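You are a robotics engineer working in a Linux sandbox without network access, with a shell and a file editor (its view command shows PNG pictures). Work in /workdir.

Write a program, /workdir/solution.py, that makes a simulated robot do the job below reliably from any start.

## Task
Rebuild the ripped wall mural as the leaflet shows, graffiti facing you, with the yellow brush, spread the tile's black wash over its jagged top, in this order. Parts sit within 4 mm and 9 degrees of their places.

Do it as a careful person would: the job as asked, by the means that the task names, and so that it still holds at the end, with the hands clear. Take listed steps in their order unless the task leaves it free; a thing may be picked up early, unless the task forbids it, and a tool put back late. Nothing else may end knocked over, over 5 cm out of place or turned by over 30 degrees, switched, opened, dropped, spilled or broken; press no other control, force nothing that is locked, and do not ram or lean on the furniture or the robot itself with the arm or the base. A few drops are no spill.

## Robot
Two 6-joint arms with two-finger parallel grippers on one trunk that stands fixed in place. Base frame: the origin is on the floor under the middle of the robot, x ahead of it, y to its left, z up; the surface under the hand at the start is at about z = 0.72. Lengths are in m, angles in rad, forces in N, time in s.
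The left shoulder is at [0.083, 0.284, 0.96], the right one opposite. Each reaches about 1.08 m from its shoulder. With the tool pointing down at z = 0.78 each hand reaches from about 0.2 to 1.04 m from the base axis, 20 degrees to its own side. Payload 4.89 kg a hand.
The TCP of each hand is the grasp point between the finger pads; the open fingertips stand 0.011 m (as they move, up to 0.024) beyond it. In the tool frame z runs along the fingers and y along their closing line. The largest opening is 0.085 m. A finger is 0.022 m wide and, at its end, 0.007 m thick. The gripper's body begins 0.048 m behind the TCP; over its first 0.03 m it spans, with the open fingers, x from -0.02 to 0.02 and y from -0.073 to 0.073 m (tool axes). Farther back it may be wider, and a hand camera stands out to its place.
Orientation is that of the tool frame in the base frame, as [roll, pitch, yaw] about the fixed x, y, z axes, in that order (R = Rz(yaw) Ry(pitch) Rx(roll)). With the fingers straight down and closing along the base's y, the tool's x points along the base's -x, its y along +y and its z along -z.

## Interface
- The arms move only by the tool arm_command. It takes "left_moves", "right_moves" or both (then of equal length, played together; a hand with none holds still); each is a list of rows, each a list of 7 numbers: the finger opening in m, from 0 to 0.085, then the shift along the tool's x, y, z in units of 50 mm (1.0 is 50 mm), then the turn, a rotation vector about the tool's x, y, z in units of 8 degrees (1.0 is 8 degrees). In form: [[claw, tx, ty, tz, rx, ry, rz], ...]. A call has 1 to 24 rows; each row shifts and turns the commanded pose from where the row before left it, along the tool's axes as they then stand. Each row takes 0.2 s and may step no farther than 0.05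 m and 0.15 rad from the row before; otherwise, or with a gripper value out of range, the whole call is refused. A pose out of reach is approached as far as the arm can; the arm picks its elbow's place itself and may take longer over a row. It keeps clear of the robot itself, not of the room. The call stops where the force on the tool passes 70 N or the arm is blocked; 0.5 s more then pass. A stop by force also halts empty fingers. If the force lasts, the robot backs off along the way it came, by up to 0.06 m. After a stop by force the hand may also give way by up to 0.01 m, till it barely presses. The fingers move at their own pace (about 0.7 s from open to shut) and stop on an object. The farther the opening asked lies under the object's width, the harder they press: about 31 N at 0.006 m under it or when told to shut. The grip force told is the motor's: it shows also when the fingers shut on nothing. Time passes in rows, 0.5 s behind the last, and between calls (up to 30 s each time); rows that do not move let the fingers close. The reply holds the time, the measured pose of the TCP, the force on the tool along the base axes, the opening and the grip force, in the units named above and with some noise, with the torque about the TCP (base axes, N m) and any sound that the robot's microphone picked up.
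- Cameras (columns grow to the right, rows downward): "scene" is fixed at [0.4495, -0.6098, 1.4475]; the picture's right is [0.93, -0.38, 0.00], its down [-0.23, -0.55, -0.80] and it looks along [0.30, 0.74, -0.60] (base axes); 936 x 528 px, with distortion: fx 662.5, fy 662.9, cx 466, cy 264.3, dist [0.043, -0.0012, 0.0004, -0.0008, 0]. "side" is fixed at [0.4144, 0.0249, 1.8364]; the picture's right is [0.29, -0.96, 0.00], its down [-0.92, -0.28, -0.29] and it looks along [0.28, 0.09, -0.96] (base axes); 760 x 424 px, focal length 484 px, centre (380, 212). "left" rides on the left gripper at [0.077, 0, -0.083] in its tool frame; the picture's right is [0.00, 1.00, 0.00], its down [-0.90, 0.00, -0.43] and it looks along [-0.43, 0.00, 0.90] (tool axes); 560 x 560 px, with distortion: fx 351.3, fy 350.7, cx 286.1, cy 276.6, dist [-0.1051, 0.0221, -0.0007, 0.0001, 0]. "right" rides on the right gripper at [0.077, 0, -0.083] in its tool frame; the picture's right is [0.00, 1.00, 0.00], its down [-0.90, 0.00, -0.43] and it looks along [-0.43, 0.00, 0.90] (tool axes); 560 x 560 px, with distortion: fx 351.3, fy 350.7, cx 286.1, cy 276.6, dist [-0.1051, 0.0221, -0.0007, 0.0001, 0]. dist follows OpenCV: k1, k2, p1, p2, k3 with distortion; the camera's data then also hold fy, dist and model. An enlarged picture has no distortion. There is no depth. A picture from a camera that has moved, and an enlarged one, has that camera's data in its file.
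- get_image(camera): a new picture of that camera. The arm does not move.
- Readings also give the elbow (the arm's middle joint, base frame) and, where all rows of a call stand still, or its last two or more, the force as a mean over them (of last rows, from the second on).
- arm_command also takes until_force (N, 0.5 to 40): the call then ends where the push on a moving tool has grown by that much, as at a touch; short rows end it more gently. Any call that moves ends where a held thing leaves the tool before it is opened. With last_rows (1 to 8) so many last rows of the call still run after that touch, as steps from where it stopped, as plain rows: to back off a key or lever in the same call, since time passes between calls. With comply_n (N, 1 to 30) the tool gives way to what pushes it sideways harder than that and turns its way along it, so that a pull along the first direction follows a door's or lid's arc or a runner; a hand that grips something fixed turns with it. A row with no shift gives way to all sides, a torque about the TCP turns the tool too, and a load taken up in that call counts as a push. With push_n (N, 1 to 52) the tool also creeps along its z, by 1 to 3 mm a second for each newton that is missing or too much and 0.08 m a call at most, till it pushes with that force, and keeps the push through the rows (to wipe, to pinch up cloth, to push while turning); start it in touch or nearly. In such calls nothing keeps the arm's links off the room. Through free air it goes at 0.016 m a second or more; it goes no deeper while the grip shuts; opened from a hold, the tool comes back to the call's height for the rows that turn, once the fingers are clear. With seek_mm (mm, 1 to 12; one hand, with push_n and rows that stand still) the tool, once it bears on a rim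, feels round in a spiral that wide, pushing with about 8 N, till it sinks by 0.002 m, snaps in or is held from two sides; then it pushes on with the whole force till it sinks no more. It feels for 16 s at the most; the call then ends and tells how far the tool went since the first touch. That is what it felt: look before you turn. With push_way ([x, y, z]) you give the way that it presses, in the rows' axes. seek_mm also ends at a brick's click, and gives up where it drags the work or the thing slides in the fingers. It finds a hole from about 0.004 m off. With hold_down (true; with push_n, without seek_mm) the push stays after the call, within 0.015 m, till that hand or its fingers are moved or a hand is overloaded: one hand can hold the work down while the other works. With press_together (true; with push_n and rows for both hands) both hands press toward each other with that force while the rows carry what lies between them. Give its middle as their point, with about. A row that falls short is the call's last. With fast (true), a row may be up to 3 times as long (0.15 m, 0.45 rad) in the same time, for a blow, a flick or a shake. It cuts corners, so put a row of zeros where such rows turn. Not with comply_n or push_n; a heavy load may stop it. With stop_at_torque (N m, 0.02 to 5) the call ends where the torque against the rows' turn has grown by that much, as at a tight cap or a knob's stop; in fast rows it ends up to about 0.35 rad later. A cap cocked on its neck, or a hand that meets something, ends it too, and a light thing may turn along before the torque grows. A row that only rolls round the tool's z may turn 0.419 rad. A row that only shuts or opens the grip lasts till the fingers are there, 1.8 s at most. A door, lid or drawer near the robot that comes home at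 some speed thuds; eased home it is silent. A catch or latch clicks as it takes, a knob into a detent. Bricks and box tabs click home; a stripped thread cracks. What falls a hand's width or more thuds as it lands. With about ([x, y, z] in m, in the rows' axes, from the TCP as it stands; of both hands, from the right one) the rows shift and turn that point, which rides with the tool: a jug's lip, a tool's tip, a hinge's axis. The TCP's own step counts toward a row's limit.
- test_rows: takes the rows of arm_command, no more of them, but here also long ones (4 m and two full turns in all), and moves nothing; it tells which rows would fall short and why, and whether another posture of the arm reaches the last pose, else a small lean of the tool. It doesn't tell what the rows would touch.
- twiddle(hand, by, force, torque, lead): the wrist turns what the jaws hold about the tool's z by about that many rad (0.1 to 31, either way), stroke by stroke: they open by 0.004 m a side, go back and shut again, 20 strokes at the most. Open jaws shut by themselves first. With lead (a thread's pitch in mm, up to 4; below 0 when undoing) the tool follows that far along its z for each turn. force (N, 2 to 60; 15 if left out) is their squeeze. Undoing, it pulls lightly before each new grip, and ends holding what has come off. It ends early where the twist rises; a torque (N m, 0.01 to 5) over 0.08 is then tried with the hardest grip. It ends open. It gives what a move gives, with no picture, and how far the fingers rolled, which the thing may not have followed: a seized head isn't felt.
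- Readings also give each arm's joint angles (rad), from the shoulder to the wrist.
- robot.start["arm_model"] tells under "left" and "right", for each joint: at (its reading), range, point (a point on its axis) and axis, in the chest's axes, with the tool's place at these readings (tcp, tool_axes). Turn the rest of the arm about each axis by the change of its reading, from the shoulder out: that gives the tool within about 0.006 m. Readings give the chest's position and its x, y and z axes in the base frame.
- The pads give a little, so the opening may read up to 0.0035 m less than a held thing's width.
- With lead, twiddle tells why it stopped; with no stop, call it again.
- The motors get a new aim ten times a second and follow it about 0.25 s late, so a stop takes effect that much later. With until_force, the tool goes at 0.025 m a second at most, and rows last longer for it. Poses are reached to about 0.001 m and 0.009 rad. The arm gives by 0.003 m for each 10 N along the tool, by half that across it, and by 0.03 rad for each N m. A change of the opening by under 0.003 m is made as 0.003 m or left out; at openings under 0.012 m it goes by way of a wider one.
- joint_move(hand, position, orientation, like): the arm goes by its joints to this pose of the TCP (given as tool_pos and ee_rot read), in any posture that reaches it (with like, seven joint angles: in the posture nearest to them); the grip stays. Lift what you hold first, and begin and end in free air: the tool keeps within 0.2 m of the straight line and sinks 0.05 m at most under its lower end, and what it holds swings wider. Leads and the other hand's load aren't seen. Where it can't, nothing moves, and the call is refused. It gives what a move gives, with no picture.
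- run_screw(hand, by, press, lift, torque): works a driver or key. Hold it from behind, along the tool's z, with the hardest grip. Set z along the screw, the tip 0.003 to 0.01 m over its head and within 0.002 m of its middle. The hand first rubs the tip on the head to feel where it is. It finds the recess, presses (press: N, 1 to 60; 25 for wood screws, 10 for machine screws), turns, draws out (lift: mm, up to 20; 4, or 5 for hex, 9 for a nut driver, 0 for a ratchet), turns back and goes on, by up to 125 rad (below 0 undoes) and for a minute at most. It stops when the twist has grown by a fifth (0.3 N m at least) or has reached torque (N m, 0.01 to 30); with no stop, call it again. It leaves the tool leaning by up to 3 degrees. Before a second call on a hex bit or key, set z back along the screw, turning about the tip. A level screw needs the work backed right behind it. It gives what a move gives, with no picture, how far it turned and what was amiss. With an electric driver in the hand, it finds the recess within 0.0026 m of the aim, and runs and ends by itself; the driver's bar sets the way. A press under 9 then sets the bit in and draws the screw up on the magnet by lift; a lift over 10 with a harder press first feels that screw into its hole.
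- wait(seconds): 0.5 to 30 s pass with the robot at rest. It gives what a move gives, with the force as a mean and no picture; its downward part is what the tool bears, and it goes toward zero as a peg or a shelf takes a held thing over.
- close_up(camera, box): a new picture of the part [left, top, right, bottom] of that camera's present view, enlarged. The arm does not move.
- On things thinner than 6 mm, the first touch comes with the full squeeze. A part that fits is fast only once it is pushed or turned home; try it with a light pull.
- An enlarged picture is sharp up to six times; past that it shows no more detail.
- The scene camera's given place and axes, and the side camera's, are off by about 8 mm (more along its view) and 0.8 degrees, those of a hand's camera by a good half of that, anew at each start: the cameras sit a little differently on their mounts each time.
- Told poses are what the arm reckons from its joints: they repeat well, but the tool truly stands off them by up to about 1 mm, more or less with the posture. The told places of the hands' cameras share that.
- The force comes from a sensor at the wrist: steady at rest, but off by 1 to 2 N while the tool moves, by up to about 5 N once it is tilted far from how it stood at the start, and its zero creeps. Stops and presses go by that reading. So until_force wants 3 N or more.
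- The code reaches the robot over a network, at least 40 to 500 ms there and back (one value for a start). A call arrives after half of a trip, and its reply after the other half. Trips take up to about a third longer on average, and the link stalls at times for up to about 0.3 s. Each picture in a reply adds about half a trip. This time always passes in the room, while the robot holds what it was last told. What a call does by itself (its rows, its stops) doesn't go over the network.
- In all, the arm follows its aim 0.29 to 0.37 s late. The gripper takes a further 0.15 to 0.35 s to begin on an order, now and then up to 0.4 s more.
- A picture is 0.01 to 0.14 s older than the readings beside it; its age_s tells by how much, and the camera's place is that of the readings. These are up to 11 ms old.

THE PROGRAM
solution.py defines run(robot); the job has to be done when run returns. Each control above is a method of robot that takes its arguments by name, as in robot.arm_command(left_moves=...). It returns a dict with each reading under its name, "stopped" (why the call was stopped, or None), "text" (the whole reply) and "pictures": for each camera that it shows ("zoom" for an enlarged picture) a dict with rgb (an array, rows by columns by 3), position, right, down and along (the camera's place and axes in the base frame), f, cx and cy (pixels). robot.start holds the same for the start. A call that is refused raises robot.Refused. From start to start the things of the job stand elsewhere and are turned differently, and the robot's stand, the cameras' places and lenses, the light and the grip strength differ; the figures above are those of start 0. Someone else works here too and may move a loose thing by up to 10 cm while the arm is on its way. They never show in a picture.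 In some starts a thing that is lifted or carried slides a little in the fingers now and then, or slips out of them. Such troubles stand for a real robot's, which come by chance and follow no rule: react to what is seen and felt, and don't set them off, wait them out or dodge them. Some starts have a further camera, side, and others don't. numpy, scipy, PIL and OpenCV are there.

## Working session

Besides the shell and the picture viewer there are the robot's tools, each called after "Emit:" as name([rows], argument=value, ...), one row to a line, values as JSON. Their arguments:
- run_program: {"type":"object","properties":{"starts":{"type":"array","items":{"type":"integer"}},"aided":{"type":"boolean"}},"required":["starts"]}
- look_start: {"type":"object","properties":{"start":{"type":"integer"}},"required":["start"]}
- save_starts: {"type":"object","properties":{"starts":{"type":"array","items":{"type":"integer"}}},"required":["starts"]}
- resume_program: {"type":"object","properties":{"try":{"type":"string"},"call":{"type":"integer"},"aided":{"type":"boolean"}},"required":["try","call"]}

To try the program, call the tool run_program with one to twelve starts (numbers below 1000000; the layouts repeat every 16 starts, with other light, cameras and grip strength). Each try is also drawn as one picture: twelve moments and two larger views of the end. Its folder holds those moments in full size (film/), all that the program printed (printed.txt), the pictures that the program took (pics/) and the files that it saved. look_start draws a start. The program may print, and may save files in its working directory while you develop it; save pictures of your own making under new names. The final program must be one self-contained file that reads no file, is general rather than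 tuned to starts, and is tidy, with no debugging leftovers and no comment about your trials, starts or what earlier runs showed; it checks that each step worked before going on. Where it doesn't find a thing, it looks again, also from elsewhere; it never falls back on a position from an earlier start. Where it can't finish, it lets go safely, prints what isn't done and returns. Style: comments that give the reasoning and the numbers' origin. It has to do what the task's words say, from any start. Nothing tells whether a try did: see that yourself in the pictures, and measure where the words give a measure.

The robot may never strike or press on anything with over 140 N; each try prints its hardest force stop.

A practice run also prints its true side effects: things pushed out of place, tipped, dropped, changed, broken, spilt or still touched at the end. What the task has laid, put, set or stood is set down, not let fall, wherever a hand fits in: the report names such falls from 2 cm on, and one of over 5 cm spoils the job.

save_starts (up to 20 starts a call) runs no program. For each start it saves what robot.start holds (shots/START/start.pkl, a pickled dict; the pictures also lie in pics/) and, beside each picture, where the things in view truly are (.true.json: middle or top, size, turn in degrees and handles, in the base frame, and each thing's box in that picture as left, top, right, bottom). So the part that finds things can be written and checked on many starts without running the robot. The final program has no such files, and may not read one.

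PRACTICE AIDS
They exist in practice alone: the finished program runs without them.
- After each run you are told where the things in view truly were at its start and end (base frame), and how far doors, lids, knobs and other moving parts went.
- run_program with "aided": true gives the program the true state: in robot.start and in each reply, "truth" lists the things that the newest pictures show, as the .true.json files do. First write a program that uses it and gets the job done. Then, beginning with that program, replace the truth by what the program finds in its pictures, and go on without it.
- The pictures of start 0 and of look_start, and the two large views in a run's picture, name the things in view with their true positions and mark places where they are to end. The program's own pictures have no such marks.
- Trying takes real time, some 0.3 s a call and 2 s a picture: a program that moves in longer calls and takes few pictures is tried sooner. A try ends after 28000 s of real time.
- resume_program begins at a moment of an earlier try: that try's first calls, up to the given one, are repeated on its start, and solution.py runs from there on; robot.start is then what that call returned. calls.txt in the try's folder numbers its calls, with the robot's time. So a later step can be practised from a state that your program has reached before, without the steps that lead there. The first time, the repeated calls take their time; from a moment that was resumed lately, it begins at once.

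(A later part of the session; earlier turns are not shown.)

```bash
cd /workdir; head -40 runs/025_start7/printed.txt | cut -c1-230; echo ......; head -40 runs/025_start10/printed.txt | cut -c1-230
```

```text
29|77s cal True [0.8195 0.0209] -89.87 [[-4.0, -3.7, -6.2], [-1.3, 5.0, -4.2]] 26 cpu 1
65|168s survey 36 cpu 18 195 blue[-0.0 1.8 0.0|-0.1] green[-1.3 -0.2 0.0|-0.1] red[2.0 0.5 0.0|0.3] purple[-1.4 -1.0 0.0|-0.5] yellow[0.7 -0.2 0.0|-0.3] small[2.6 -0.7 0.0|0.3] jagged[-0.4 -0.7 0.0|0.8] tile[-1.8 0.6 4.0|90.4] bru
    82 ['build:blue'] ['heard: thud']
83|218s DROP blue piece [-64. -39. 133.] -> [-81. -68.   3.] -89.0 0 [0.72, 0.766]
the blue piece is not in the fingers any more; looking again
109|275s survey 24 cpu 11 170 blue[-0.6 -0.8 0.0|-0.2] green[-0.9 -0.3 0.0|-0.3] red[1.7 -0.1 0.0|0.5] purple[-1.3 -1.0 0.0|-0.3] yellow[0.5 -0.0 0.0|-0.3] small[2.2 -0.8 0.0|0.2] jagged[-0.1 -0.8 0.0|0.8] tile[-1.3 0.8 4.0|90.3] 
128|321s blue l c2.2 lean-0 hover [-0.6 -1.0 0.0|-0.1] n5 mount n7 | h 1 [-0.5 -0.6 0.0|0.1]
144|355s DROP green piece [ 54.   5. 147.] -> [104. 106.   3.] -131.0 178 [0.717, 0.769]
the green piece is not in the fingers any more; looking again
172|415s survey 26 cpu 12 193 greentilt 178/178 d [-0. -1.  0.] red[2.0 -0.0 0.0|0.3] purple[-1.1 -0.6 0.0|0.1] yellow[0.2 -0.4 0.0|-0.4] small[2.2 -1.3 0.0|0.4] jagged[-0.3 -0.2 0.0|0.7] tile[-1.4 1.2 4.0|90.3] brush[-1.0 0.0 0.0
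172|415s green r c0.0 lean-42 FERRY [ 0.77 -0.22] w34
193|460s green r c0.0 lean28 FERRY [ 0.74 -0.2 ] w34
210|497s green r c0.0 lean43 FERRY [ 0.77 -0.18] w34
248|588s green r c1.8 lean20 hover [-0.1 -0.4 0.0|0.4] n5 mount n9 | h 0 [0.1 0.6 0.0|0.1]
    264 ['build:red'] ['heard: thud']
265|625s DROP red piece [-57. -38. 123.] -> [-54. -67.   1.] -88.0 0 [0.72, 0.762]
the red piece is not in the fingers any more; looking again
291|673s survey 24 cpu 12 177 red[-0.8 -1.2 0.0|0.1] purple[-1.3 -1.1 0.0|-0.4] yellow[0.8 0.0 0.0|-0.4] small[2.7 -0.5 0.0|0.7] jagged[-0.3 -0.9 0.0|0.8] tile[-1.8 0.3 4.0|90.4] brush[-0.5 -0.6 0.0|0.1]
291|673s red l c0.0 lean-0 FERRY [0.71 0.1 ] w38
328|761s red l c1.4 lean-0 hover [-1.2 0.0 0.0|0.3] n5 mount n7 | h 0 [-0.3 -0.6 0.0|0.1]
    341 ['build:purple'] ['heard: thud']
342|788s DROP purple piece [ 63. -29. 142.] -> [ 65. -74.  -3.] -88.0 90 [0.72, 0.754]
the purple piece is not in the fingers any more; looking again
  lg 5 0.76 tilt 90/88 d [-0. -1.  2.]
  lg 5 0.83 tilt 90/90 d [-1. -1.  1.]
402|920s SEARCH purple piece [ 0.791 -0.042] 22 cpu 6 tilt 90/90 d [-1. -1.  1.]
402|920s survey 58 cpu 18 166 purple?tilt 90/90 d [-1. -1.  1.] yellow[0.5 -0.1 0.0|-0.3] small[2.1 -0.6 0.0|0.4] jagged[-0.1 -0.9 0.0|0.8] tile[-1.3 0.6 4.0|90.3] brush[0.1 -0.2 0.0|-0.1]
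402|920s purple l c0.2 lean-40 FERRY [ 0.71 -0.14] w39
440|1012s purple l c0.0 lean-0 hover [-0.8 0.1 0.0|0.6] n5 mount n7 | h 0 [0.1 -0.3 0.0|0.1]
455|1045s DROP yellow piece [-38.  -9. 126.] -> [ -49. -103.    1.] -48.0 180 [0.72, 0.762]
the yellow piece is not in the fingers any more; looking again
481|1103s survey 24 cpu 10 172 yellowtilt 180/180 d [ 0. -2.  0.] small[2.6 -0.7 0.0|0.3] jagged[-0.6 -0.9 0.0|0.8] tile[-2.1 0.4 4.0|90.4] brush[-0.5 -0.4 0.0|0.1]
481|1103s yellow l c1.2 lean-40 FERRY [0.7  0.12] w34
504|1154s yellow l c0.5 lean-23 FERRY [0.71 0.18] w34
542|1239s yellow l c0.0 lean-0 hover [-0.9 -0.3 0.0|-0.4] n5 mount n7 | h 1 [-1.4 -0.5 0.0|0.1]
560|1277s DROP small piece [ 45. -19. 148.] -> [ 112. -121.   -3.] -111.0 90 [0.72, 0.754]
the small piece is not in the fingers any more; looking again
586|1325s survey 24 cpu 9 191 smalltilt 90/90 d [ 0. -2.  0.] jagged[-0.0 -0.9 0.0|0.8] tile[-1.5 0.7 4.0|90.0] brushtilt 9/0 d [ 0. -0.  0.]
586|1325s small r c0.2 lean-30 FERRY [ 0.62 -0.14] w36
633|1442s small l c0.6 lean-0 hover [-0.5 -1.1 0.0|-0.4] n11 mount n7 | h 0 [0.1 -0.3 0.0|0.1]
......
28|65s cal True [0.7692 0.0706] -89.98 [[1.0, 1.3, 1.6], [-3.0, 0.2, 15.1]] 25 cpu 1
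66|139s survey 38 cpu 19 191 blue[0.7 1.0 0.0|-0.3] green[-0.2 -1.0 0.0|0.2] red[-0.3 0.1 0.0|-0.3] purple[-1.2 0.3 0.0|0.1] yellow[-0.5 -0.4 0.0|-0.1] small[-0.5 1.3 0.0|-0.1] jagged[0.0 -0.8 0.0|0.5] tile[-1.5 -0.7 4.0|90.3] bru
80|166s DROP blue piece [-31.  -2. 132.] -> [-26. -96.   3.] -87.0 179 [0.719, 0.767]
the blue piece is not in the fingers any more; looking again
108|215s survey 26 cpu 12 166 bluetilt 179/179 d [ 1. -1.  1.] green[-0.2 -1.0 0.0|0.2] red[-0.2 0.3 0.0|-0.1] purple[-1.0 0.0 0.0|0.9] yellow[-0.3 -0.3 0.0|-0.1] small[-0.3 1.1 0.0|-0.3] jagged[0.0 -0.8 0.0|0.5] tile[-1.4 -0.3 4.
108|215s blue l c1.7 lean-41 FERRY [0.57 0.13] w34
127|254s blue r c0.4 lean-55 FERRY [ 0.72 -0.25] w34
the blue piece is not where it was seen; looking again
155|297s survey 23 cpu 1 175 bluetilt 105/105 d [ 0. -2. -0.] green[-0.1 -1.0 0.0|0.0] red[-0.3 0.1 0.0|0.2] purple[-1.0 -0.2 0.0|0.4] yellow[-0.6 -0.1 0.0|-0.0] small[-0.4 1.2 0.0|-0.2] jagged[-0.1 -0.6 0.0|0.4] tile[-1.2 -0.5 4.
155|297s blue r c1.8 lean-45 FERRY [ 0.72 -0.25] w34
202|393s blue l c1.6 lean40 hover [1.4 -0.5 0.0|0.1] n8 mount n7 | h 1 [0.8 0.2 0.0|0.0]
    215 ['build:green'] ['heard: thud']
216|415s DROP green piece [ 11.  13. 148.] -> [-31. 159.  -3.] -74.0 90 [0.72, 0.754]
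the green piece is not in the fingers any more; looking again
  lg 5 0.63 tilt 90/54 d [266.  78. -24.]
  lg 5 0.52 tilt 90/93 d [256.  86. -29.]
264|502s SEARCH green piece [0.782 0.032] 21 cpu 18 None
  lg 5 0.44 tilt 90/87 d [197.  -8. -52.]
274|522s SEARCH green piece [0.715 0.246] 10 cpu 13 None
274|522s survey 56 cpu 41 167 green?None red[-0.3 -0.2 0.0|-0.4] purple[-1.0 0.4 0.0|0.6] yellow[-0.3 -0.6 0.0|-0.1] small[-0.6 1.1 0.0|-0.1] jagged[0.4 -0.7 0.0|0.5] tile[-1.2 -0.6 4.0|90.2] brush[-0.1 -0.9 0.0|-0.1]
276|538s green l c1.8 lean20 hover [-0.4 -0.9 0.0|0.3] n6 | h None tilt 90/0 d [159.  71. -26.]
the green piece was not found; looking again
  lg 5 0.61 tilt 90/54 d [266.  93. -25.]
  lg 5 0.53 tilt 90/123 d [267.  93. -17.]
339|669s SEARCH green piece [0.782 0.032] 26 cpu 18 None
  lg 5 0.44 tilt 90/106 d [194. -63. -58.]
350|690s SEARCH green piece [0.715 0.246] 11 cpu 14 None
350|690s survey 73 cpu 43 193 green?None red[-0.2 0.3 0.0|-0.2] purple[-0.9 0.2 0.0|0.2] yellow[-0.6 0.1 0.0|-0.2] small[-0.5 1.2 0.0|-0.3] jagged[-0.3 -0.8 0.0|0.4] tile[-1.0 -0.4 4.0|90.2] brush[-0.2 -0.5 0.0|-0.3]
353|709s | h None tilt 90/0 d [159.  71. -26.]
the green piece was not found; looking again
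  lg 5 0.62 tilt 90/54 d [266.  79. -24.]
  lg 5 0.51 tilt 90/92 d [256.  85. -29.]
400|797s SEARCH green piece [0.782 0.032] 21 cpu 18 None
  lg 5 0.44 tilt 90/85 d [197. -21. -54.]
410|817s SEARCH green piece [0.715 0.246] 10 cpu 12 None
410|817s survey 56 cpu 41 175 green?None red[-0.6 -0.0 0.0|0.1] purple[-1.0 -0.1 0.0|0.6] yellow[-0.7 -0.2 0.0|-0.0] small[-0.5 1.3 0.0|-0.1] jagged[-0.1 -0.7 0.0|0.5] tile[-1.5 -0.7 4.0|90.2] brush[-0.5 -0.9 0.0|-0.1]
412|832s | h None tilt 90/0 d [159.  71. -26.]
the green piece was not found; looking again
  lg 5 0.62 tilt 90/54 d [265. 101. -23.]
  lg 5 0.52 tilt 90/93 d [256.  89. -29.]
```

View /workdir/runs/025_start10/film.png

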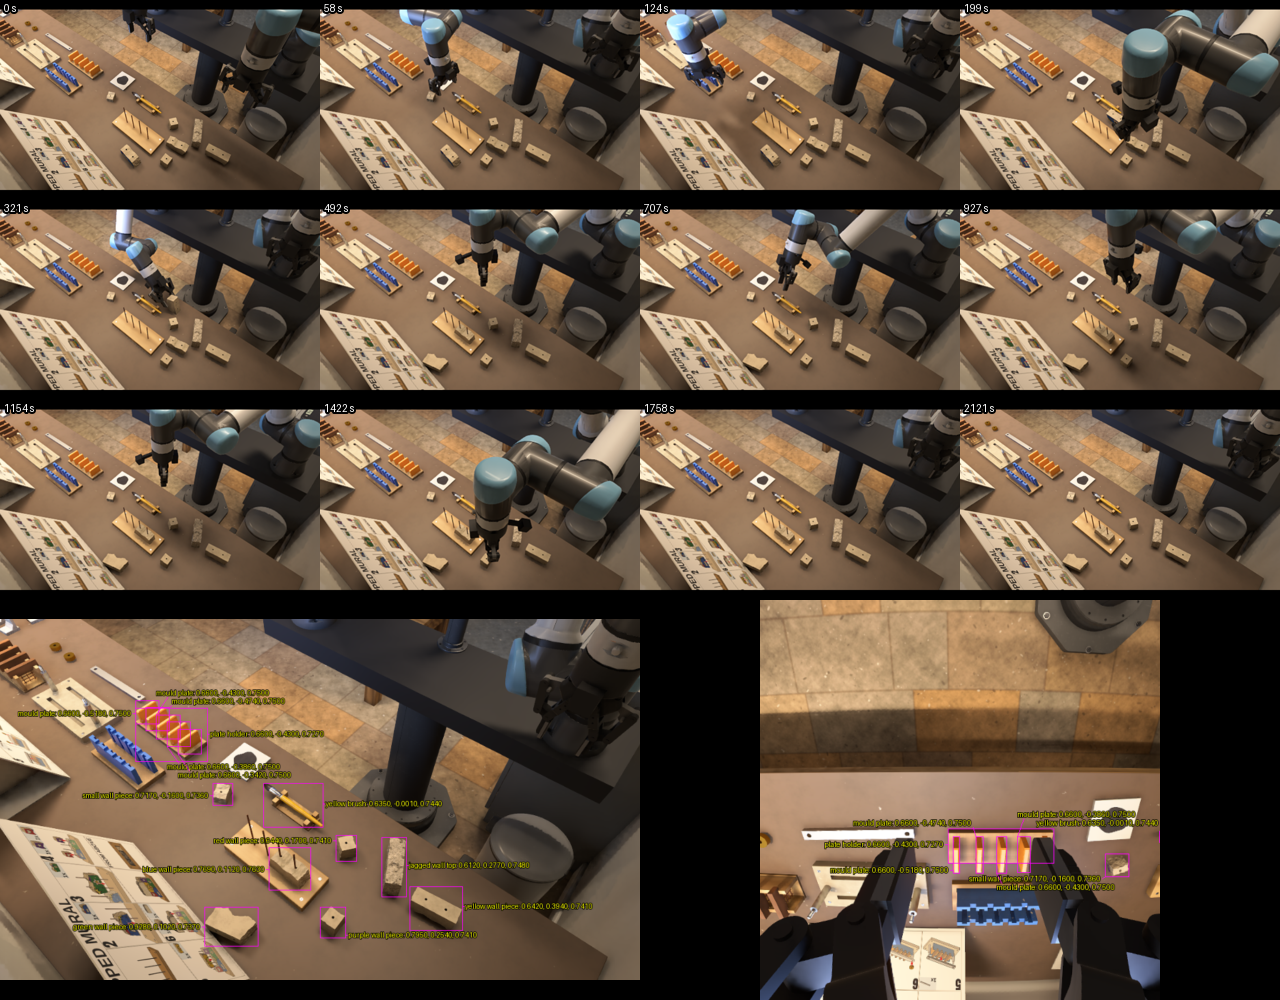

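```bash
cd /workdir && wc -l dev/p*.py && cat dev/build.py && cat dev/p9_job.py
```

```text
  126 dev/p1_geo.py
  170 dev/p2_kit.py
  219 dev/p3_view.py
  242 dev/p4_hand.py
  199 dev/p5_find.py
  126 dev/p6_grasp.py
  225 dev/p7_bench.py
  120 dev/p8_paint.py
  381 dev/p9_job.py
   16 dev/paintmap.py
 1824 total
import glob,sys
s=''.join(open(f).read() for f in sorted(glob.glob('/workdir/dev/p[0-9]_*.py')))
for x in sys.argv[1:]: s+=open(f'/workdir/dev/{x}.py').read()
compile(s,'solution.py','exec'); open('/workdir/solution.py','w').write(s); print(len(s.split('\n')),'lines')


# ---------------------------------------------------------------- the job

# Where to try a piece on its rods (mm along and across the wall): a hole leaves its rod about 1 mm all round.
SEARCH = np.array([(0, 0), (1.3, 0), (-1.3, 0), (0, 1.2), (0, -1.2), (1.3, 1.2), (-1.3, 1.2), (1.3, -1.2),
                   (-1.3, -1.2), (2.6, 0), (-2.6, 0), (2.6, 1.2), (-2.6, -1.2), (2.6, -1.2), (-2.6, 1.2),
                   (3.9, 0), (-3.9, 0), (0, 2.4), (0, -2.4)]) * MM
NARROW = 14 * MM  # the opening for pushing: it lets a rod pass between the fingers


class Job(Bench):
    def __init__(self, robot):
        super().__init__(robot)
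        self.failures = Counter()  # of each kind of grasp on the thing in hand, so that another is tried
        self.painter = Painter(self)

    # -- choosing a way

    def seat_costs(self, hand, piece, grasps):
        """For each grasp, how tight it is to slide the piece down and to let it go; inf if impossible."""
        tools, costs = self.base @ piece.seat @ grasps.tools, np.full(len(grasps.tools), np.inf)
        usable = hand.reaches(tools) & hand.reaches(moved(tools, UP * over_rods(piece)))
        gaps = np.min([hand.clearance(moved(tools[usable], UP * z), self.obstacles(piece), opening)
                       for z in (0, 0.015, 0.04) for opening in (THICK, THICK + ROOM)], 0)
        costs[usable] = np.where(gaps > 1.9 * MM, np.maximum(0, 5 * MM - gaps) / (10 * MM), np.inf)
        return costs

    def takes(self, thing, pose, grasps, further_costs=None):
        found = takes(self.hands, thing, pose, grasps, self.obstacles(thing), further_costs)
        return sorted((take._replace(cost=take.cost + self.failures[kind(take)]) for take in found),
                      key=lambda take: take.cost)

    def can_carry(self, thing, take, goal):
        """Whether there is a clear way to the thing, and with it to the goal."""
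        hand, over = take.hand, moved(self.where[thing] @ take.tool, take.lift)
        load = load_of(thing, inv(take.tool))
        return (hand.route(over, goal @ take.tool, self.obstacles(thing), take.width, load) is not None
                and hand.route(hand.aim, over, self.obstacles(), take.opening) is not None)

    def stopovers(self, piece, grasps, rests, spared=()):
        """Ways to set the piece down on a free spot before or beside the plate, in one of the rests and
        outside the spared boxes, as (take, pose), near spots first."""
        obstacles, pose = self.obstacles(piece), self.where[piece]
        spots = [self.base @ flat(x, y, -PLATE_SIZE[2], yaw * DEG) for x in np.arange(-0.32, 0.33, 0.04)
                 for y in np.arange(-0.2, -0.03, 0.03) for yaw in (0, 30, -30, 90, -90, 180)]
        spots.sort(key=lambda spot: norm(spot[:3, 3] - pose[:3, 3]) + 0.05 * angle(inv(self.base) @ spot))
        rests = [moved(rest, -apply(rest, piece.middle) * (1, 1, 0)) for rest in rests]
        poses = np.array([spot @ rest for rest in rests for spot in spots])
        boxes = poses @ frame(at=piece.middle)
        poses = poses[(box_gaps(boxes[:, None], piece.size[None] / 2, [*obstacles, *spared]) > 0.022)
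                      & (bounds(boxes, piece.size / 2)[0][:, 0] > self.front + 0.03)
                      & (norm(poses[:, :2, 3] - pose[:2, 3], axis=1) > 0.03)]
        for take in self.takes(piece, pose, grasps):
            hand, tools = take.hand, poses @ take.tool
            fits = (tools[:, 2, 2] < -0.45) & hand.reaches(tools) & hand.reaches(moved(tools, UP * LIFT))
            fits[fits] = hand.clearance(tools[fits], [TABLE_BOX], take.width) > MM
            fits[fits] = hand.clearance(tools[fits], obstacles, take.width + ROOM) > 0.01
            for spot in poses[fits][:24:3]:
                if self.can_carry(piece, take, moved(spot, UP * LIFT)):
                    yield take, spot

    def shifts(self, piece, spared=()):
        """Stopovers that leave a standing piece upright and a fallen one nearer to that, or at least no farther."""
        pose = self.where[piece]
        turns = turns_to_upright(piece, pose)
        if turns:
            better = [rest for rest in piece.rests if turns_to_upright(piece, rest) < turns]
            same = [max(piece.rests, key=lambda rest: rest[2, :3] @ pose[2, :3])]
            # A long piece's length is more than the fingers open; they close across it, if need be near an end.
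            lines = product((0, -0.3, 0.3), (1, 2)) if piece.long else product((0,), (1, 0, 2))
            choices = ((turning_grasps(piece, axis, x * piece.size[0]), rests)
                       for rests, (x, axis) in product((better, same), lines) if abs(pose[2, axis]) < 0.75)
        else:
            choices = ((upright_grasps(piece, by_ends, stretched), piece.rests[:1])
                       for stretched in (False, True) for by_ends in {False, not piece.long})
        for grasps, rests in choices:
            yield from islice(self.stopovers(piece, grasps, rests, spared), 40)

    def next_move(self, piece):
        """(take, pose) or None; no pose means onto its rods. A stopover is made where it allows a much better grasp."""
        pose, grasps = self.where[piece], upright_grasps(piece)
        if turns_to_upright(piece, pose) or piece in self.unsure:
            return next(self.shifts(piece), None)
        seat_costs = {hand: self.seat_costs(hand, piece, grasps) for hand in self.hands}
        over = moved(self.base @ piece.seat, UP * over_rods(piece))
        direct = next(((take, None) for take in self.takes(piece, pose, grasps, seat_costs)
                       if self.can_carry(piece, take, over)), None)
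        if direct and direct[0].cost < 5:
            return direct
        return next(((take, spot) for take, spot in self.shifts(piece)
                     if any(then.cost < 4.5 for then in self.takes(piece, spot, grasps, seat_costs))), direct)

    def plan(self, piece):
        """What to move next for the sake of this piece, as (piece, take, pose): itself or one that is in the way.
        None if nothing helps."""
        if move := self.next_move(piece):
            return piece, *move

        def distance(other):
            return norm(self.where[other][:3, 3] - self.where[piece][:3, 3])

        def stuck_without(*others):
            poses = {other: self.where.pop(other) for other in others}
            stuck = self.next_move(piece) is None
            self.where.update(poses)
            return stuck

        # The open hand is 0.15 m wide, so a piece farther off than that can't be in its way.
        others = [other for other in PIECES if other in self.where and other not in (piece, *self.built)]
        near = sorted((other for other in others if distance(other) < 0.15), key=distance)
        if near and not stuck_without(*near):
            for other in sorted(near, key=stuck_without):
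                if move := next(self.shifts(other, [Box(self.where[piece], np.full(3, 0.075))]), None):
                    return other, *move
        return None

    # -- taking and setting down

    def close_in(self, thing, take):
        """Bring the open fingers round the thing; returns its pose as seen from just above."""
        hand, pose = take.hand, self.where[thing]
        hand.opening = take.opening
        self.go(hand, moved(pose @ take.tool, take.lift))

        def seen(pose):
            return find_again([hand.look(apply(pose, thing.middle), thing.size[0] + 0.04)], thing, pose, near=True)

        # It may be moved at any time, so look from above and again from below. If the hand's shadow
        # spoils the second look but the first holds once more, the thing is there.
        for last in (False, True):
            pose = seen(pose)
            if pose is None:
                break
            there = (hand.play(blend(hand.aim, moved(pose @ take.tool, take.lift * 0.75)))
                     and hand.slide_to(pose @ take.tool, 5 * MM, until_force=6))
            if there and (last or seen(pose) is not None):
                return pose
            hand.slide_to(moved(pose @ take.tool, take.lift))
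        raise Trouble(f'the {thing.name} is not where it was seen')

    @contextmanager
    def holding(self, thing, take):
        """Take the thing up; gives the pose it came from and its pose in the tool frame. If it is still in the
        hand when trouble ends the block, it is set back."""
        hand = take.hand
        self.failures[kind(take)] += 1
        pose = self.close_in(thing, take)
        # Closing centres the thing between the pads and lines it up with them; in their plane it stays put.
        held = inv(take.tool)
        held[[0, 2], 3] = (inv(hand.pose) @ pose)[[0, 2], 3]
        self.lose(thing, pose)
        try:
            hand.load = load_of(thing, held)
            if thing is BRUSH:
                hand.grip(take.width - 7 * MM)  # the full grip, or the strokes would turn it in the fingers
            else:
                hand.close_on(take.width)
                hand.slide(take.lift / LIFT * 4 * MM)  # off the table, a piece held askew lines up and gets loose
                hand.close_on(take.width)
            if not (hand.holds() and hand.slide_to(moved(pose @ inv(held), take.lift)) and hand.holds()):
                raise Trouble(f'the {thing.name} did not come up')
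            yield pose, held
        except Trouble as trouble:
            hand.grip(hand.opening)
            if not hand.holds():
                hand.load = None
                self.lose(thing, hand.pose, pose)
                raise Trouble(f'the {thing.name} is not in the fingers any more') from trouble
            hand.rise(max(0, SAFE_HEIGHT - hand.pose[2, 3]))
            self.set_down(hand, pose @ inv(held), take.lift)
            raise
        self.failures.clear()

    def set_down(self, hand, tool, lift=UP * LIFT):
        self.go(hand, moved(tool, lift))
        slow = lift / LIFT * (SAG + 3 * MM)
        if hand.slide(slow - lift, 5 * MM, until_force=6):
            hand.slide(-1.6 * slow, 1.5 * MM, until_force=4)
        if not hand.holds():
            raise Trouble('the fingers are empty')
        hand.release()
        hand.slide_to(moved(tool, lift))

    def retreat(self):
        """Let go of whatever is still held, on what lies under it, and lift the hands clear."""
        for hand in self.hands:
            if hand.load is not None and hand.holds():
                hand.slide(UP * (TABLE - hand.pose[2, 3]), 3 * MM, until_force=4)
                hand.release()
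            hand.load = None
            if hand.pose[2, 3] < SAFE_HEIGHT:
                hand.rise(SAFE_HEIGHT - hand.pose[2, 3])

    # -- building

    def mount(self, hand, piece, held):
        """Thread the held piece onto its rods by touch, slide it home and let go."""
        seat, entries = self.base @ piece.seat, entry_heights(piece)
        self.go(hand, moved(seat, UP * over_rods(piece)) @ inv(held))
        free = hand.force

        def way_to(x, y, z):
            return apply(seat, (x, y, z)) - (hand.pose @ held)[:3, 3]

        def go_to_height(z, step, **options):
            done = hand.slide(UP * way_to(0, 0, z)[2], step, **options)
            if not hand.holds():
                raise Trouble(f'the {piece.name} slipped out')
            return done

        for x, y in SEARCH:
            hand.slide(way_to(x, y, entries.max() + SAG + 2 * MM), 3 * MM)
            if go_to_height(entries.min() - 7 * MM, 1.5 * MM, until_force=6):
                break
            go_to_height(entries.max() + SAG + 2 * MM, 0.01)
        else:
            raise Trouble(f'the {piece.name} does not go onto its rods')
        for _ in range(5):
            if go_to_height(min(SAG + 3 * MM, entries.min() - 7 * MM), 5 * MM, until_force=10):
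                break
            hand.slide((hand.force - free) * (1, 1, 0) * 0.15 * MM)  # the arm gives 0.15 mm a newton sideways
        else:
            raise Trouble(f'the {piece.name} binds on its rods')
        go_to_height(-5 * MM, MM, until_force=5)
        hand.release()
        hand.rise(way_to(0, 0, over_rods(piece))[2])

    def press(self, piece, height):
        """Push down a piece that has stayed high, with the fingertips on its top, astride the rods."""
        seat, obstacles = self.base @ piece.seat, self.obstacles(piece)
        for hand, lean, side in product(self.hands, np.array([0, 20, 40]) * DEG, (0, np.pi)):
            tool = seat @ pinch((0, 0, side), lean, (0, 0, piece.level_at(0) + corner_drop(lean)), NARROW)
            ends = np.array([tool, moved(tool, UP * (height + 0.03))])
            if hand.reaches(ends).all() and hand.clearance(ends, obstacles, NARROW).min() > 3 * MM:
                hand.opening = NARROW
                self.go(hand, moved(ends[1], UP * 0.04))
                hand.slide(-UP * (height + 0.075), 2 * MM, until_force=15)
                hand.rise(height + 0.07)
                return

    def shove(self, piece):
        """Push a piece that leaves no room for a finger between it and the rods or the wall along them, till
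        its middle is past the wall's end."""
        pose, lead = self.where[piece], 45 * MM  # the fingers come down this far off, as their links stand out 40 mm
        points = apply(inv(self.base), corners(piece.box(pose)))
        x, y, z = points.mean(0)
        if abs(x) > 0.13 or abs(y) > 0.1:
            return
        for way, hand, outward, lean, side in product(np.copysign(1, (x, -x)), self.hands, (0, 8 * MM, 14 * MM),
                                                      np.array([0, 20, -20, 40, -40]) * DEG, (np.pi / 2, -np.pi / 2)):
            ahead, length = self.base[:3, 0] * way, max(0.03, 0.095 - way * x)
            rear = way * (way * points[:, 0]).min(), y + np.copysign(outward, y), max(z, corner_drop(lean) + 5 * MM)
            tool = moved(self.base @ pinch((0, 0, side), lean, rear, NARROW), -ahead * lead)
            down, along = (np.array([moved(tool, by * part) for part in np.linspace(0, 1, 9)])
                           for by in (UP * 0.1, ahead * (lead - 18 * MM + length)))
            if (hand.reaches(np.r_[down, along]).all() and hand.clearance(down, self.obstacles(), NARROW).min() > 2 * MM
                    and hand.clearance(along, self.obstacles(piece), NARROW).min() > 2 * MM):
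                hand.opening = NARROW
                self.go(hand, down[-1])
                if hand.slide_to(tool, 5 * MM, until_force=6):
                    hand.slide_to(along[-1], 3 * MM, until_force=8)  # a free piece slides under 1 N
                    hand.slide(-ahead * (lead - 18 * MM))
                hand.rise(0.1)
                self.lose(piece, moved(pose, ahead * length))
                return

    def check_seat(self, piece):
        """Whether the piece sits on its rods, after pressing it home if need be. The picture tells its height
        to about 1.5 mm."""
        height = self.height_on_rods(piece)
        for _ in range(2):
            if height is not None and height > 3 * MM:
                self.where[piece] = moved(self.base @ piece.seat, UP * height)
                self.press(piece, height)
                height = self.height_on_rods(piece)
        if height is None or height > 4 * MM:
            return False
        self.where[piece] = self.base @ piece.seat
        self.built.append(piece)
        return True

    def build(self, piece):
        """One move towards having the piece on its rods."""
        if piece not in self.where:
            if self.check_seat(piece):  # it may have dropped onto them
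                return
            self.lose(piece) if piece not in self.lost else self.where.pop(piece, None)
            raise Trouble(f'the {piece.name} was not found')
        move = self.plan(piece)
        if move is None:
            self.shove(piece)
            raise Trouble(f'no hand got at the {piece.name}')
        piece, take, spot = move
        with self.holding(piece, take) as (_, held):
            if spot is None:
                self.mount(take.hand, piece, held)
            else:
                self.set_down(take.hand, spot @ inv(held))
        self.where[piece] = self.base @ piece.seat if spot is None else spot
        if spot is None:
            if not self.check_seat(piece):
                self.lose(piece, self.where[piece])
                raise Trouble(f'the {piece.name} does not show on its rods')
            return
        view = self.view_face(piece, spot, (60, 70))
        pose = find_again([view], piece, spot) if view else None
        if pose is None or best_likeness([view], piece, pose) <= ALIKE:
            self.lose(piece, spot)
            raise Trouble(f'the {piece.name} does not show where it was set down')
        self.where[piece] = pose
        self.unsure.discard(piece)

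    # -- painting

    def carry_brush_home(self):
        for take in self.takes(BRUSH, self.where[BRUSH], GATHERING_GRASPS):
            if take.hand.reaches((self.home @ take.tool)[None])[0] and self.can_carry(BRUSH, take, moved(self.home, UP * LIFT)):
                with self.holding(BRUSH, take) as (_, held):
                    self.set_down(take.hand, self.home @ inv(held))
                return
        raise Trouble('no hand gets at the brush')

    def paint(self):
        """One move towards having the top washed and the brush back on its rest."""
        if BRUSH not in self.where or self.home is None or TILE not in self.where and not self.painter.done:
            raise Trouble('the brush on its rest or the tile was not found')
        if not self.brush_at_home():
            self.carry_brush_home()
        else:
            over = self.painter.plumb(apply(self.where[TILE], UP * 0.1))
            for take in self.takes(BRUSH, self.where[BRUSH], PAINTING_GRASPS):
                if self.can_carry(BRUSH, take, over):
                    break
            else:
                raise Trouble('no hand gets at the brush')
            with self.holding(BRUSH, take) as (pose, held):
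                self.painter.wash(take.hand, held)
                self.set_down(take.hand, pose @ inv(held), take.lift)
        self.measure_brush(self.home)
        if not self.brush_at_home():
            raise Trouble('the brush does not show on its rest')

    # -- the whole

    def persist(self, step, done):
        """Repeat a step till it is done. After trouble things may have moved, so the table is looked over anew."""
        stale = not self.surveys
        for _ in range(14):
            try:
                if stale:
                    self.survey()
                step()
                stale = False
            except Trouble as trouble:
                print(f'{trouble}; looking again')
                self.retreat()
                stale = True
            if done():
                return
        raise Trouble('fourteen attempts were not enough')

    def work(self):
        self.find_plate()
        for piece in PIECES:
            self.persist(lambda: self.build(piece), lambda: piece in self.built)
        self.persist(self.paint, lambda: self.painter.done and self.brush_at_home())


def run(robot):
    job = Job(robot)
    try:
        job.work()
        print('The mural is rebuilt and its top is washed.')
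    except Trouble as trouble:
        left = [f'mounting the {piece.name}' for piece in PIECES if piece not in job.built]
        print(f'Gave up: {trouble}. Not done:', ', '.join(left + ['the wash'] * (not job.painter.done)) or 'putting the brush back')
        job.retreat()
    for hand in job.hands:
        with suppress(Trouble):
            job.park(hand)
```

```bash
cd /workdir && cat dev/p1_geo.py dev/p2_kit.py
```

```text
"""Rebuild the ripped mural on its four rods, then brush the black wash over its jagged top."""
from collections import Counter, namedtuple
from contextlib import contextmanager, suppress
from itertools import chain, compress, islice, product

import cv2
import numpy as np
from scipy.optimize import least_squares
from scipy.spatial import ConvexHull
from scipy.spatial.transform import Rotation

MM = 0.001
DEG = np.pi / 180
UP = np.array([0.0, 0.0, 1.0])


# ---------------------------------------------------------------- frames and boxes

class Trouble(Exception):
    """A step did not work; the caller may try it another way."""


def frame(turn=(0, 0, 0), at=(0, 0, 0)):
    """4 x 4 pose from a rotation (vector or matrix) and a position."""
    pose = np.eye(4)
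    pose[:3, :3] = turn if np.ndim(turn) == 2 else cv2.Rodrigues(np.array(turn, float))[0]
    pose[:3, 3] = at
    return pose


def flat(x, y, z, yaw):
    return frame((0, 0, yaw), (x, y, z))


def moved(pose, by):
    """The pose (or poses) shifted along the base axes."""
    pose = pose.copy()
    pose[..., :3, 3] += by
    return pose


def apply(pose, points):
    return np.asarray(points) @ pose[:3, :3].T + pose[:3, 3]


def heading(pose):
    return np.arctan2(pose[1, 0], pose[0, 0])


def rotvec(matrix):
    return Rotation.from_matrix(matrix).as_rotvec()


def angle(pose):
    return norm(rotvec(pose[:3, :3]))


def wrap(turn):
    return (turn + np.pi) % (2 * np.pi) - np.pi


inv = np.linalg.inv
norm = np.linalg.norm
DOWN = frame((0, np.pi, 0))  # fingers down, closing along y, camera towards the robot

Box = namedtuple('Box', 'pose half')


def span_box(pose, xs, ys, zs):
    spans = np.array([xs, ys, zs], float)
    return Box(pose @ frame(at=spans.mean(1)), np.abs(spans[:, 1] - spans[:, 0]) / 2)


def corners(box):
    return apply(box.pose, np.array(list(product((-1, 1), repeat=3))) * box.half)


def bounds(poses, halves):
    """Lowest and highest base coordinates of boxes."""
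    extent = (np.abs(poses[..., :3, :3]) @ halves[..., None])[..., 0]
    return poses[..., :3, 3] - extent, poses[..., :3, 3] + extent


FAR = 0.03  # gaps wider than this need not be told apart


def box_gaps(poses, halves, obstacles):
    """Smallest gap to the obstacles for each of N sets of K boxes (poses: N x K x 4 x 4).

    The gap of two boxes is their widest parting along the 15 separating axes: never more than
    their true distance, and negative where they overlap."""
    gaps = np.full(len(poses), FAR)
    if not len(poses) or not obstacles:
        return gaps
    (low, high), (lows, highs) = bounds(poses, halves), bounds(*map(np.array, zip(*obstacles)))
    about = ((lows < high.max((0, 1)) + FAR) & (highs > low.min((0, 1)) - FAR)).all(1)
    for box in compress(obstacles, about):
        local = (poses[..., :3, 3] - box.pose[:3, 3]) @ box.pose[:3, :3]
        near = norm(np.maximum(np.abs(local) - box.half, 0), axis=-1) - norm(halves, axis=-1) < FAR
        n, k = np.nonzero(near)
        if not len(n):
            continue
        own = poses[n, k, :3, :3].transpose(0, 2, 1) @ box.pose[:3, :3]
        other = np.broadcast_to(np.eye(3), own.shape)
        axes = np.concatenate([own, other, np.cross(own[:, :, None], other[:, None]).reshape(-1, 9, 3)], 1)
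        length = norm(axes, axis=-1)
        parting = (np.abs(axes @ local[n, k, :, None])[..., 0] - np.abs(axes) @ box.half
                   - (np.abs(axes @ own.transpose(0, 2, 1)) @ halves[k, :, None])[..., 0])
        np.minimum.at(gaps, n, np.where(length > 0.01, parting / np.maximum(length, 0.01), -1).max(1))
    return gaps


def blend(a, b, turns=0, least=1):
    """Poses on the straight way from a to b, without a. The tool's lean from the vertical and its
    yaw change evenly; turns (-1, 0, 1) chooses the way round."""
    ends = []
    for pose in (a, b):
        axis = np.cross(-UP, pose[:3, 2])
        lean = axis / max(norm(axis), 1e-12) * np.arctan2(norm(axis), -pose[2, 2])
        ends.append(np.r_[pose[:3, 3], lean, heading(frame(-lean) @ pose @ DOWN)])
    change = ends[1] - ends[0]
    change[6] = wrap(change[6]) + 2 * np.pi * turns
    # 0.14 rad a row stays under the interface's 0.15.
    n = int(np.ceil(max(norm(change[:3]) / 0.02, (norm(change[3:6]) + abs(change[6])) / 0.14, least)))
    return np.array([frame(v[3:6], v[:3]) @ frame((0, 0, v[6])) @ DOWN
                     for v in ends[0] + np.outer(np.arange(1, n + 1) / n, change)])


# ---------------------------------------------------------------- the kit
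# Shapes are measured in enlarged pictures of the kit, in mm. Plate and pieces share one convention:
# x runs along the wall to the viewer's right, y away from the viewer, z up.

TABLE = 0.72
TABLE_BOX = span_box(np.eye(4), (0.4, 2), (-2, 2), (0, TABLE))
PLATE_SIZE = np.array([234, 88, 20]) * MM  # its frame lies in the middle of its top
SCREWS = np.array([(x, y, 0.5) for x in (-103, 103) for y in (-30, 30)]) * MM
RODS = np.array([(-63, 0, 100), (-21, 0, 105), (21, 0, 102), (63, 0, 119.5)]) * MM  # their tips
THICK = 34 * MM
HOLE = 2.6 * MM  # radius

# The finished wall from the front, in cells of 4 mm; the bottom row lies on the plate.
MURAL = """
 .........................
 ...............+#+#+......
 .....##+....#++##++#+.......
 ....+#+#++###.+#+++.#........
 ...#+#++#++++#+++++++#........
 ...#.+##+.+..+#++.+#+#+.......
 ...++#+#+++#+++#+#+##+#...........
 ...#+++#+###+++#+##.#+++..............
 ...++.++#+##+##+##..+#+#...............
 ...+#..##.#++.##+#+++##+.......+.....+.
 ....#.+#.+#+...++.####+.......++.+..++..
 ....+#+.+#++......+##+#+......+..+++PPP.
 .....+#+++++.......+++++.........PPPPPPP
 RRRRRR.....yyyyy.......yyyyyy...PPPPPPPP
 RRRRRRRR..YYYYYYYYY#YYYYYYYYYy.PPPPPPPPP
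 R+.R+.RRRyYYYYYY#YY##YY#YYYYYY.PPPP+PPPP
 R.....+RRYYYYYYY#y#yy#y#YYYYYY+PPPP..PPP
 R.....+RRYYYYYYY#yyyyyy#YYYYYY+PP+....+P
 R+...+RRRYYYYY#yyyy++yyyy#YYYYyPPP...PPP
 RRR.+RRRRyYYYYYyyy#OO#yy+YYYYYyPPP.+.PPP
 RRRRRRRRRyYYYYY+y+OOOOyy#YYYYY+PPPPPPPPP
 RRRRRRRR+.YYYy+yy+OOOOyyy#YYYy.PPPPPPPPP
 RRRRRRR+BB+yYYY#yy#OO#yy#YYYYGy++PPPPPPP
 RRRRRR+BBBBBBB+#yyyyyyyyGGGGGGGGG++PPPP+
BBRRRRBBBBBBBBBB#+#yyyy#y#GGGGGGGGGGGGGGGG
BBBBBBBBBBBBBBBBBB#y#+yGGGGGGGGGG..GGGGGGG
BBBB+BB+BB+BBBBBBBB#GG#GGGGGGGG++..++GGGGG
BBBB.BB.BB.BBBBBBBBBBGGGGGGGGG+..YY..GGGGG
BBB+..+.++.+BBBBBBBBBGGGGGGGGGG+.YY.GGGGGG
BBB.........BBBBBBBBBGGGGGGGGGGG....GGGGGG
BBB+........BBBBBBBBBGGGGGGGGGG+.++.GGGGGG
BBBBBBBBBBBBBBBBBBBBBBGGGGGGGGGGGGGGGGGGGG
BBBBBBBBBBBBBBBBBBBBBBGGGGGGGGGGGGGGGGGGGG
""".strip('\n').split('\n')
# Brightness, warmth and tint (see CHANNELS) of each paint, less those of bare plaster.
PAINTS = {'.': (0, 0, 0), '+': (-0.4, 0, 0), '#': (-0.8, 0, 0), 'R': (-0.6, 1.1, -1.1), 'B': (-0.4, -1.5, -0.1),
          'G': (-0.7, -0.3, 1.4), 'Y': (-0.2, 1.3, 1.1), 'y': (-0.1, 0.5, 0.6), 'P': (-0.4, -0.5, -1.5),
          'O': (-0.5, 1.5, 0.4)}

# Points on a top face's rim, the rim's direction and outward normal there, and how far each is trusted.
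Outline = namedtuple('Outline', 'points tangents normals weights')


def trace(ring, up=UP, weights=1.0, step=2.5 * MM):
    """Outline of a closed line that has the face on its left, seen from `up`; one weight for each side."""
    rows = []
    for a, b, weight in zip(ring, np.roll(ring, -1, 0), np.broadcast_to(weights, len(ring))):
        n, normal = max(1, round(norm(b - a) / step)), np.cross(b - a, up)
        rows += [(a + (b - a) * (i + 0.5) / n, (b - a) / norm(b - a), normal / norm(normal), weight) for i in range(n)]
    return Outline(*map(np.array, zip(*rows)))


def oblong(length, width):
    ring = np.array([(-1, -1, 0), (1, -1, 0), (1, 1, 0), (-1, 1, 0)]) * (length / 2, width / 2, 0)
    return trace(ring, step=length / 30)


class Thing:
    """A loose thing, with the corners of the box around it in its own frame and its rim as seen from above."""

    def __init__(self, name, low, high, rim):
        self.name, self.low, self.high, self.rim = name, np.array(low) * MM, np.array(high) * MM, rim
        self.middle, self.size = (self.low + self.high) / 2, self.high - self.low

    def box(self, pose):
        return Box(pose @ frame(at=self.middle), self.size / 2)

    def outline(self, up=UP):
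        return self.rim


TILE = Thing('tile', (-48, -48, -8), (48, 48, 0), oblong(96 * MM, 96 * MM))
# The brush's x runs along it to the bristles. Its ends count most, as they alone place it lengthwise.
BRUSH_SIDE = np.c_[(-95, -60, -12, 34, 71, 78, 88, 95), (3.6, 5, 6.4, 6.2, 8, 8, 5, 1.5), np.zeros(8)] * MM
BRUSH = Thing('brush', (-95, -8, -8), (95, 8, 8), trace(np.r_[BRUSH_SIDE * (1, -1, 1), BRUSH_SIDE[::-1]],
                                                        weights=[1, 1, 1, 1, 1, 2, 2, 4, 2, 2, 1, 1, 1, 1, 1, 4]))
ON_REST = TABLE + 24 * MM  # its height on its rest
# The brush's rest in the frame of the brush that lies on it: a board and four posts.
REST = [((-69.5, 50.5), (-22, 22), (-24, -18))] + [
    ((x - 6, x + 6), (8 * side, 22 * side), (-24, 0)) for x in (-59.5, 40.5) for side in (-1, 1)]


class Piece(Thing):
    """A slab of wall. Its frame lies at its foot, midway between its holes and between its faces."""

    def __init__(self, name, seat, holes, shape, drilled_through=True):
        shape = np.insert(np.array(shape, float), 1, 0, axis=1)  # anticlockwise from the front
        half = np.array([0, THICK / 2 / MM, 0])
        super().__init__(name, shape.min(0) - half, shape.max(0) + half, trace(shape * MM, (0, -1, 0), step=0.5 * MM))
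        self.shape, self.holes, self.drilled_through = shape * MM, np.array(holes) * MM, drilled_through
        self.long = self.size[0] > 0.07  # more than the open fingers span with room to spare
        self.seat = frame(at=np.array([seat[0], 0, seat[1]]) * MM)
        cells = [(np.array([4 * c - 82, 0, 4 * r + 2]) * MM - self.seat[:3, 3], PAINTS[paint])
                 for r, row in enumerate(MURAL[::-1]) for c, paint in enumerate(row) if paint != ' ']
        contour = np.float32(self.shape[:, ::2] / MM)
        cells = [(at - (0, THICK / 2, 0), paint) for at, paint in cells
                 if cv2.pointPolygonTest(contour, tuple(at[::2] / MM), True) > 1.5]
        self.cells, self.paints = map(np.array, zip(*cells))
        # It may lie on either face, or stand on any side of its hull that has its middle above it.
        self.rests = [frame((a, 0, 0), (0, 0, THICK / 2)) for a in (-np.pi / 2, np.pi / 2)]
        hull = self.shape[ConvexHull(self.shape[:, ::2]).vertices]
        for a, b in zip(hull, np.roll(hull, -1, 0)):
            turn = frame((0, np.arctan2(b[2] - a[2], b[0] - a[0]), 0))
            a, middle, b = apply(turn, [a, self.middle, b])
            if a[0] + 2 * MM < middle[0] < b[0] - 2 * MM:
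                self.rests.append(moved(turn, -UP * a[2]))
        self.rests.sort(key=lambda rest: -rest[2, 2])  # upright first

    def foot(self, pose):
        """The height of its lowest corner."""
        return apply(pose, self.shape)[:, 2].min() - abs(pose[2, 1]) * THICK / 2

    def level_at(self, x, side=1):
        """Height of the top (side 1) or of the underside (side -1) at x."""
        points = self.rim.points[self.rim.normals[:, 2] * side > 0.45]
        return np.interp(x, *points[np.argsort(points[:, 0]), ::2].T)

    def outline(self, up=UP):
        """The rim of whichever side is on top when `up`, in the piece's frame, points upward."""
        half = np.array([0, THICK / 2, 0])
        if abs(up[1]) > 0.7:
            return trace((self.shape + half * np.sign(up[1]))[::-1 if up[1] > 0 else 1], up)
        sides = np.roll(self.shape, -1, 0) - self.shape
        sides /= norm(sides, axis=1)[:, None]
        on_top = np.cross(sides, (0, -1, 0)) @ up > 0.55 * norm(up[::2])
        first = np.argmax(on_top & ~np.roll(on_top, 1))
        index = (first + np.arange(on_top.sum() + 1)) % len(sides)
        # A rounded end draws no sharp line, so an end counts by the angle of its corner.
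        start, end = (norm(np.cross(sides[i], sides[i - 1])) ** 4 for i in index[[0, -1]])
        ridge, ones = self.shape[index], np.ones(len(index) - 1)
        parts = [trace(np.r_[ridge + half, ridge[::-1] - half], up, np.r_[ones, end, ones, start])]
        if up[2] < -0.7 or up[2] > 0.7 and self.drilled_through:
            side, angles = np.sign(up[2]), np.linspace(2 * np.pi, 0, 12, endpoint=False)
            for x in self.holes:  # black on white: the surest edges of all
                xs = x + HOLE * np.cos(angles)
                parts.append(trace(np.c_[xs, side * HOLE * np.sin(angles), self.level_at(xs, side)], up, 2.0))
        return Outline(*map(np.concatenate, zip(*parts)))


# In the leaflet's order: name, place on the plate (x, z), holes (x), corners of the front face (x, z).
PIECES = [
    Piece('blue piece', (-42, 0), (-21, 21),
          [(-44, 0), (47, 0), (41, 21), (35.6, 42), (19, 45), (0, 37), (-23, 44.5), (-41.3, 37.5)]),
    Piece('green piece', (42, 0), (-21, 21),
          [(-37, 0), (43, 0), (41, 37.5), (17.5, 45.3), (0, 36.7), (-28, 46.7), (-47.6, 42)]),
    Piece('red piece', (-63, 38), (0,), [(-19.5, 0), (-2, 6), (18.5, 0), (14.9, 41.7), (-18, 41.7)]),
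    Piece('purple piece', (63, 38), (0,), [(-20, 0), (-3, 7), (20.5, 0), (17.8, 41.7), (-15.6, 41.7)]),
    Piece('yellow piece', (0, 38), (-21, 21),
          [(-44, 0), (-22, 6.5), (-6, 4), (14, 8.5), (41.5, 0), (46.6, 41.7), (-47.7, 41.7)]),
    Piece('small piece', (63, 80), (0,), [(-19, 0), (17.5, 0), (15.1, 18.5), (5, 24.5), (-7, 24.5), (-19.2, 30.5)]),
    Piece('jagged top', (-21, 80), (-42, 0, 42),
          [(-58.5, 0), (62.3, 0), (62, 25), (59, 38), (35, 51), (-17, 52), (-28, 56), (-40, 52), (-58.7, 52)],
          drilled_through=False),
]
```

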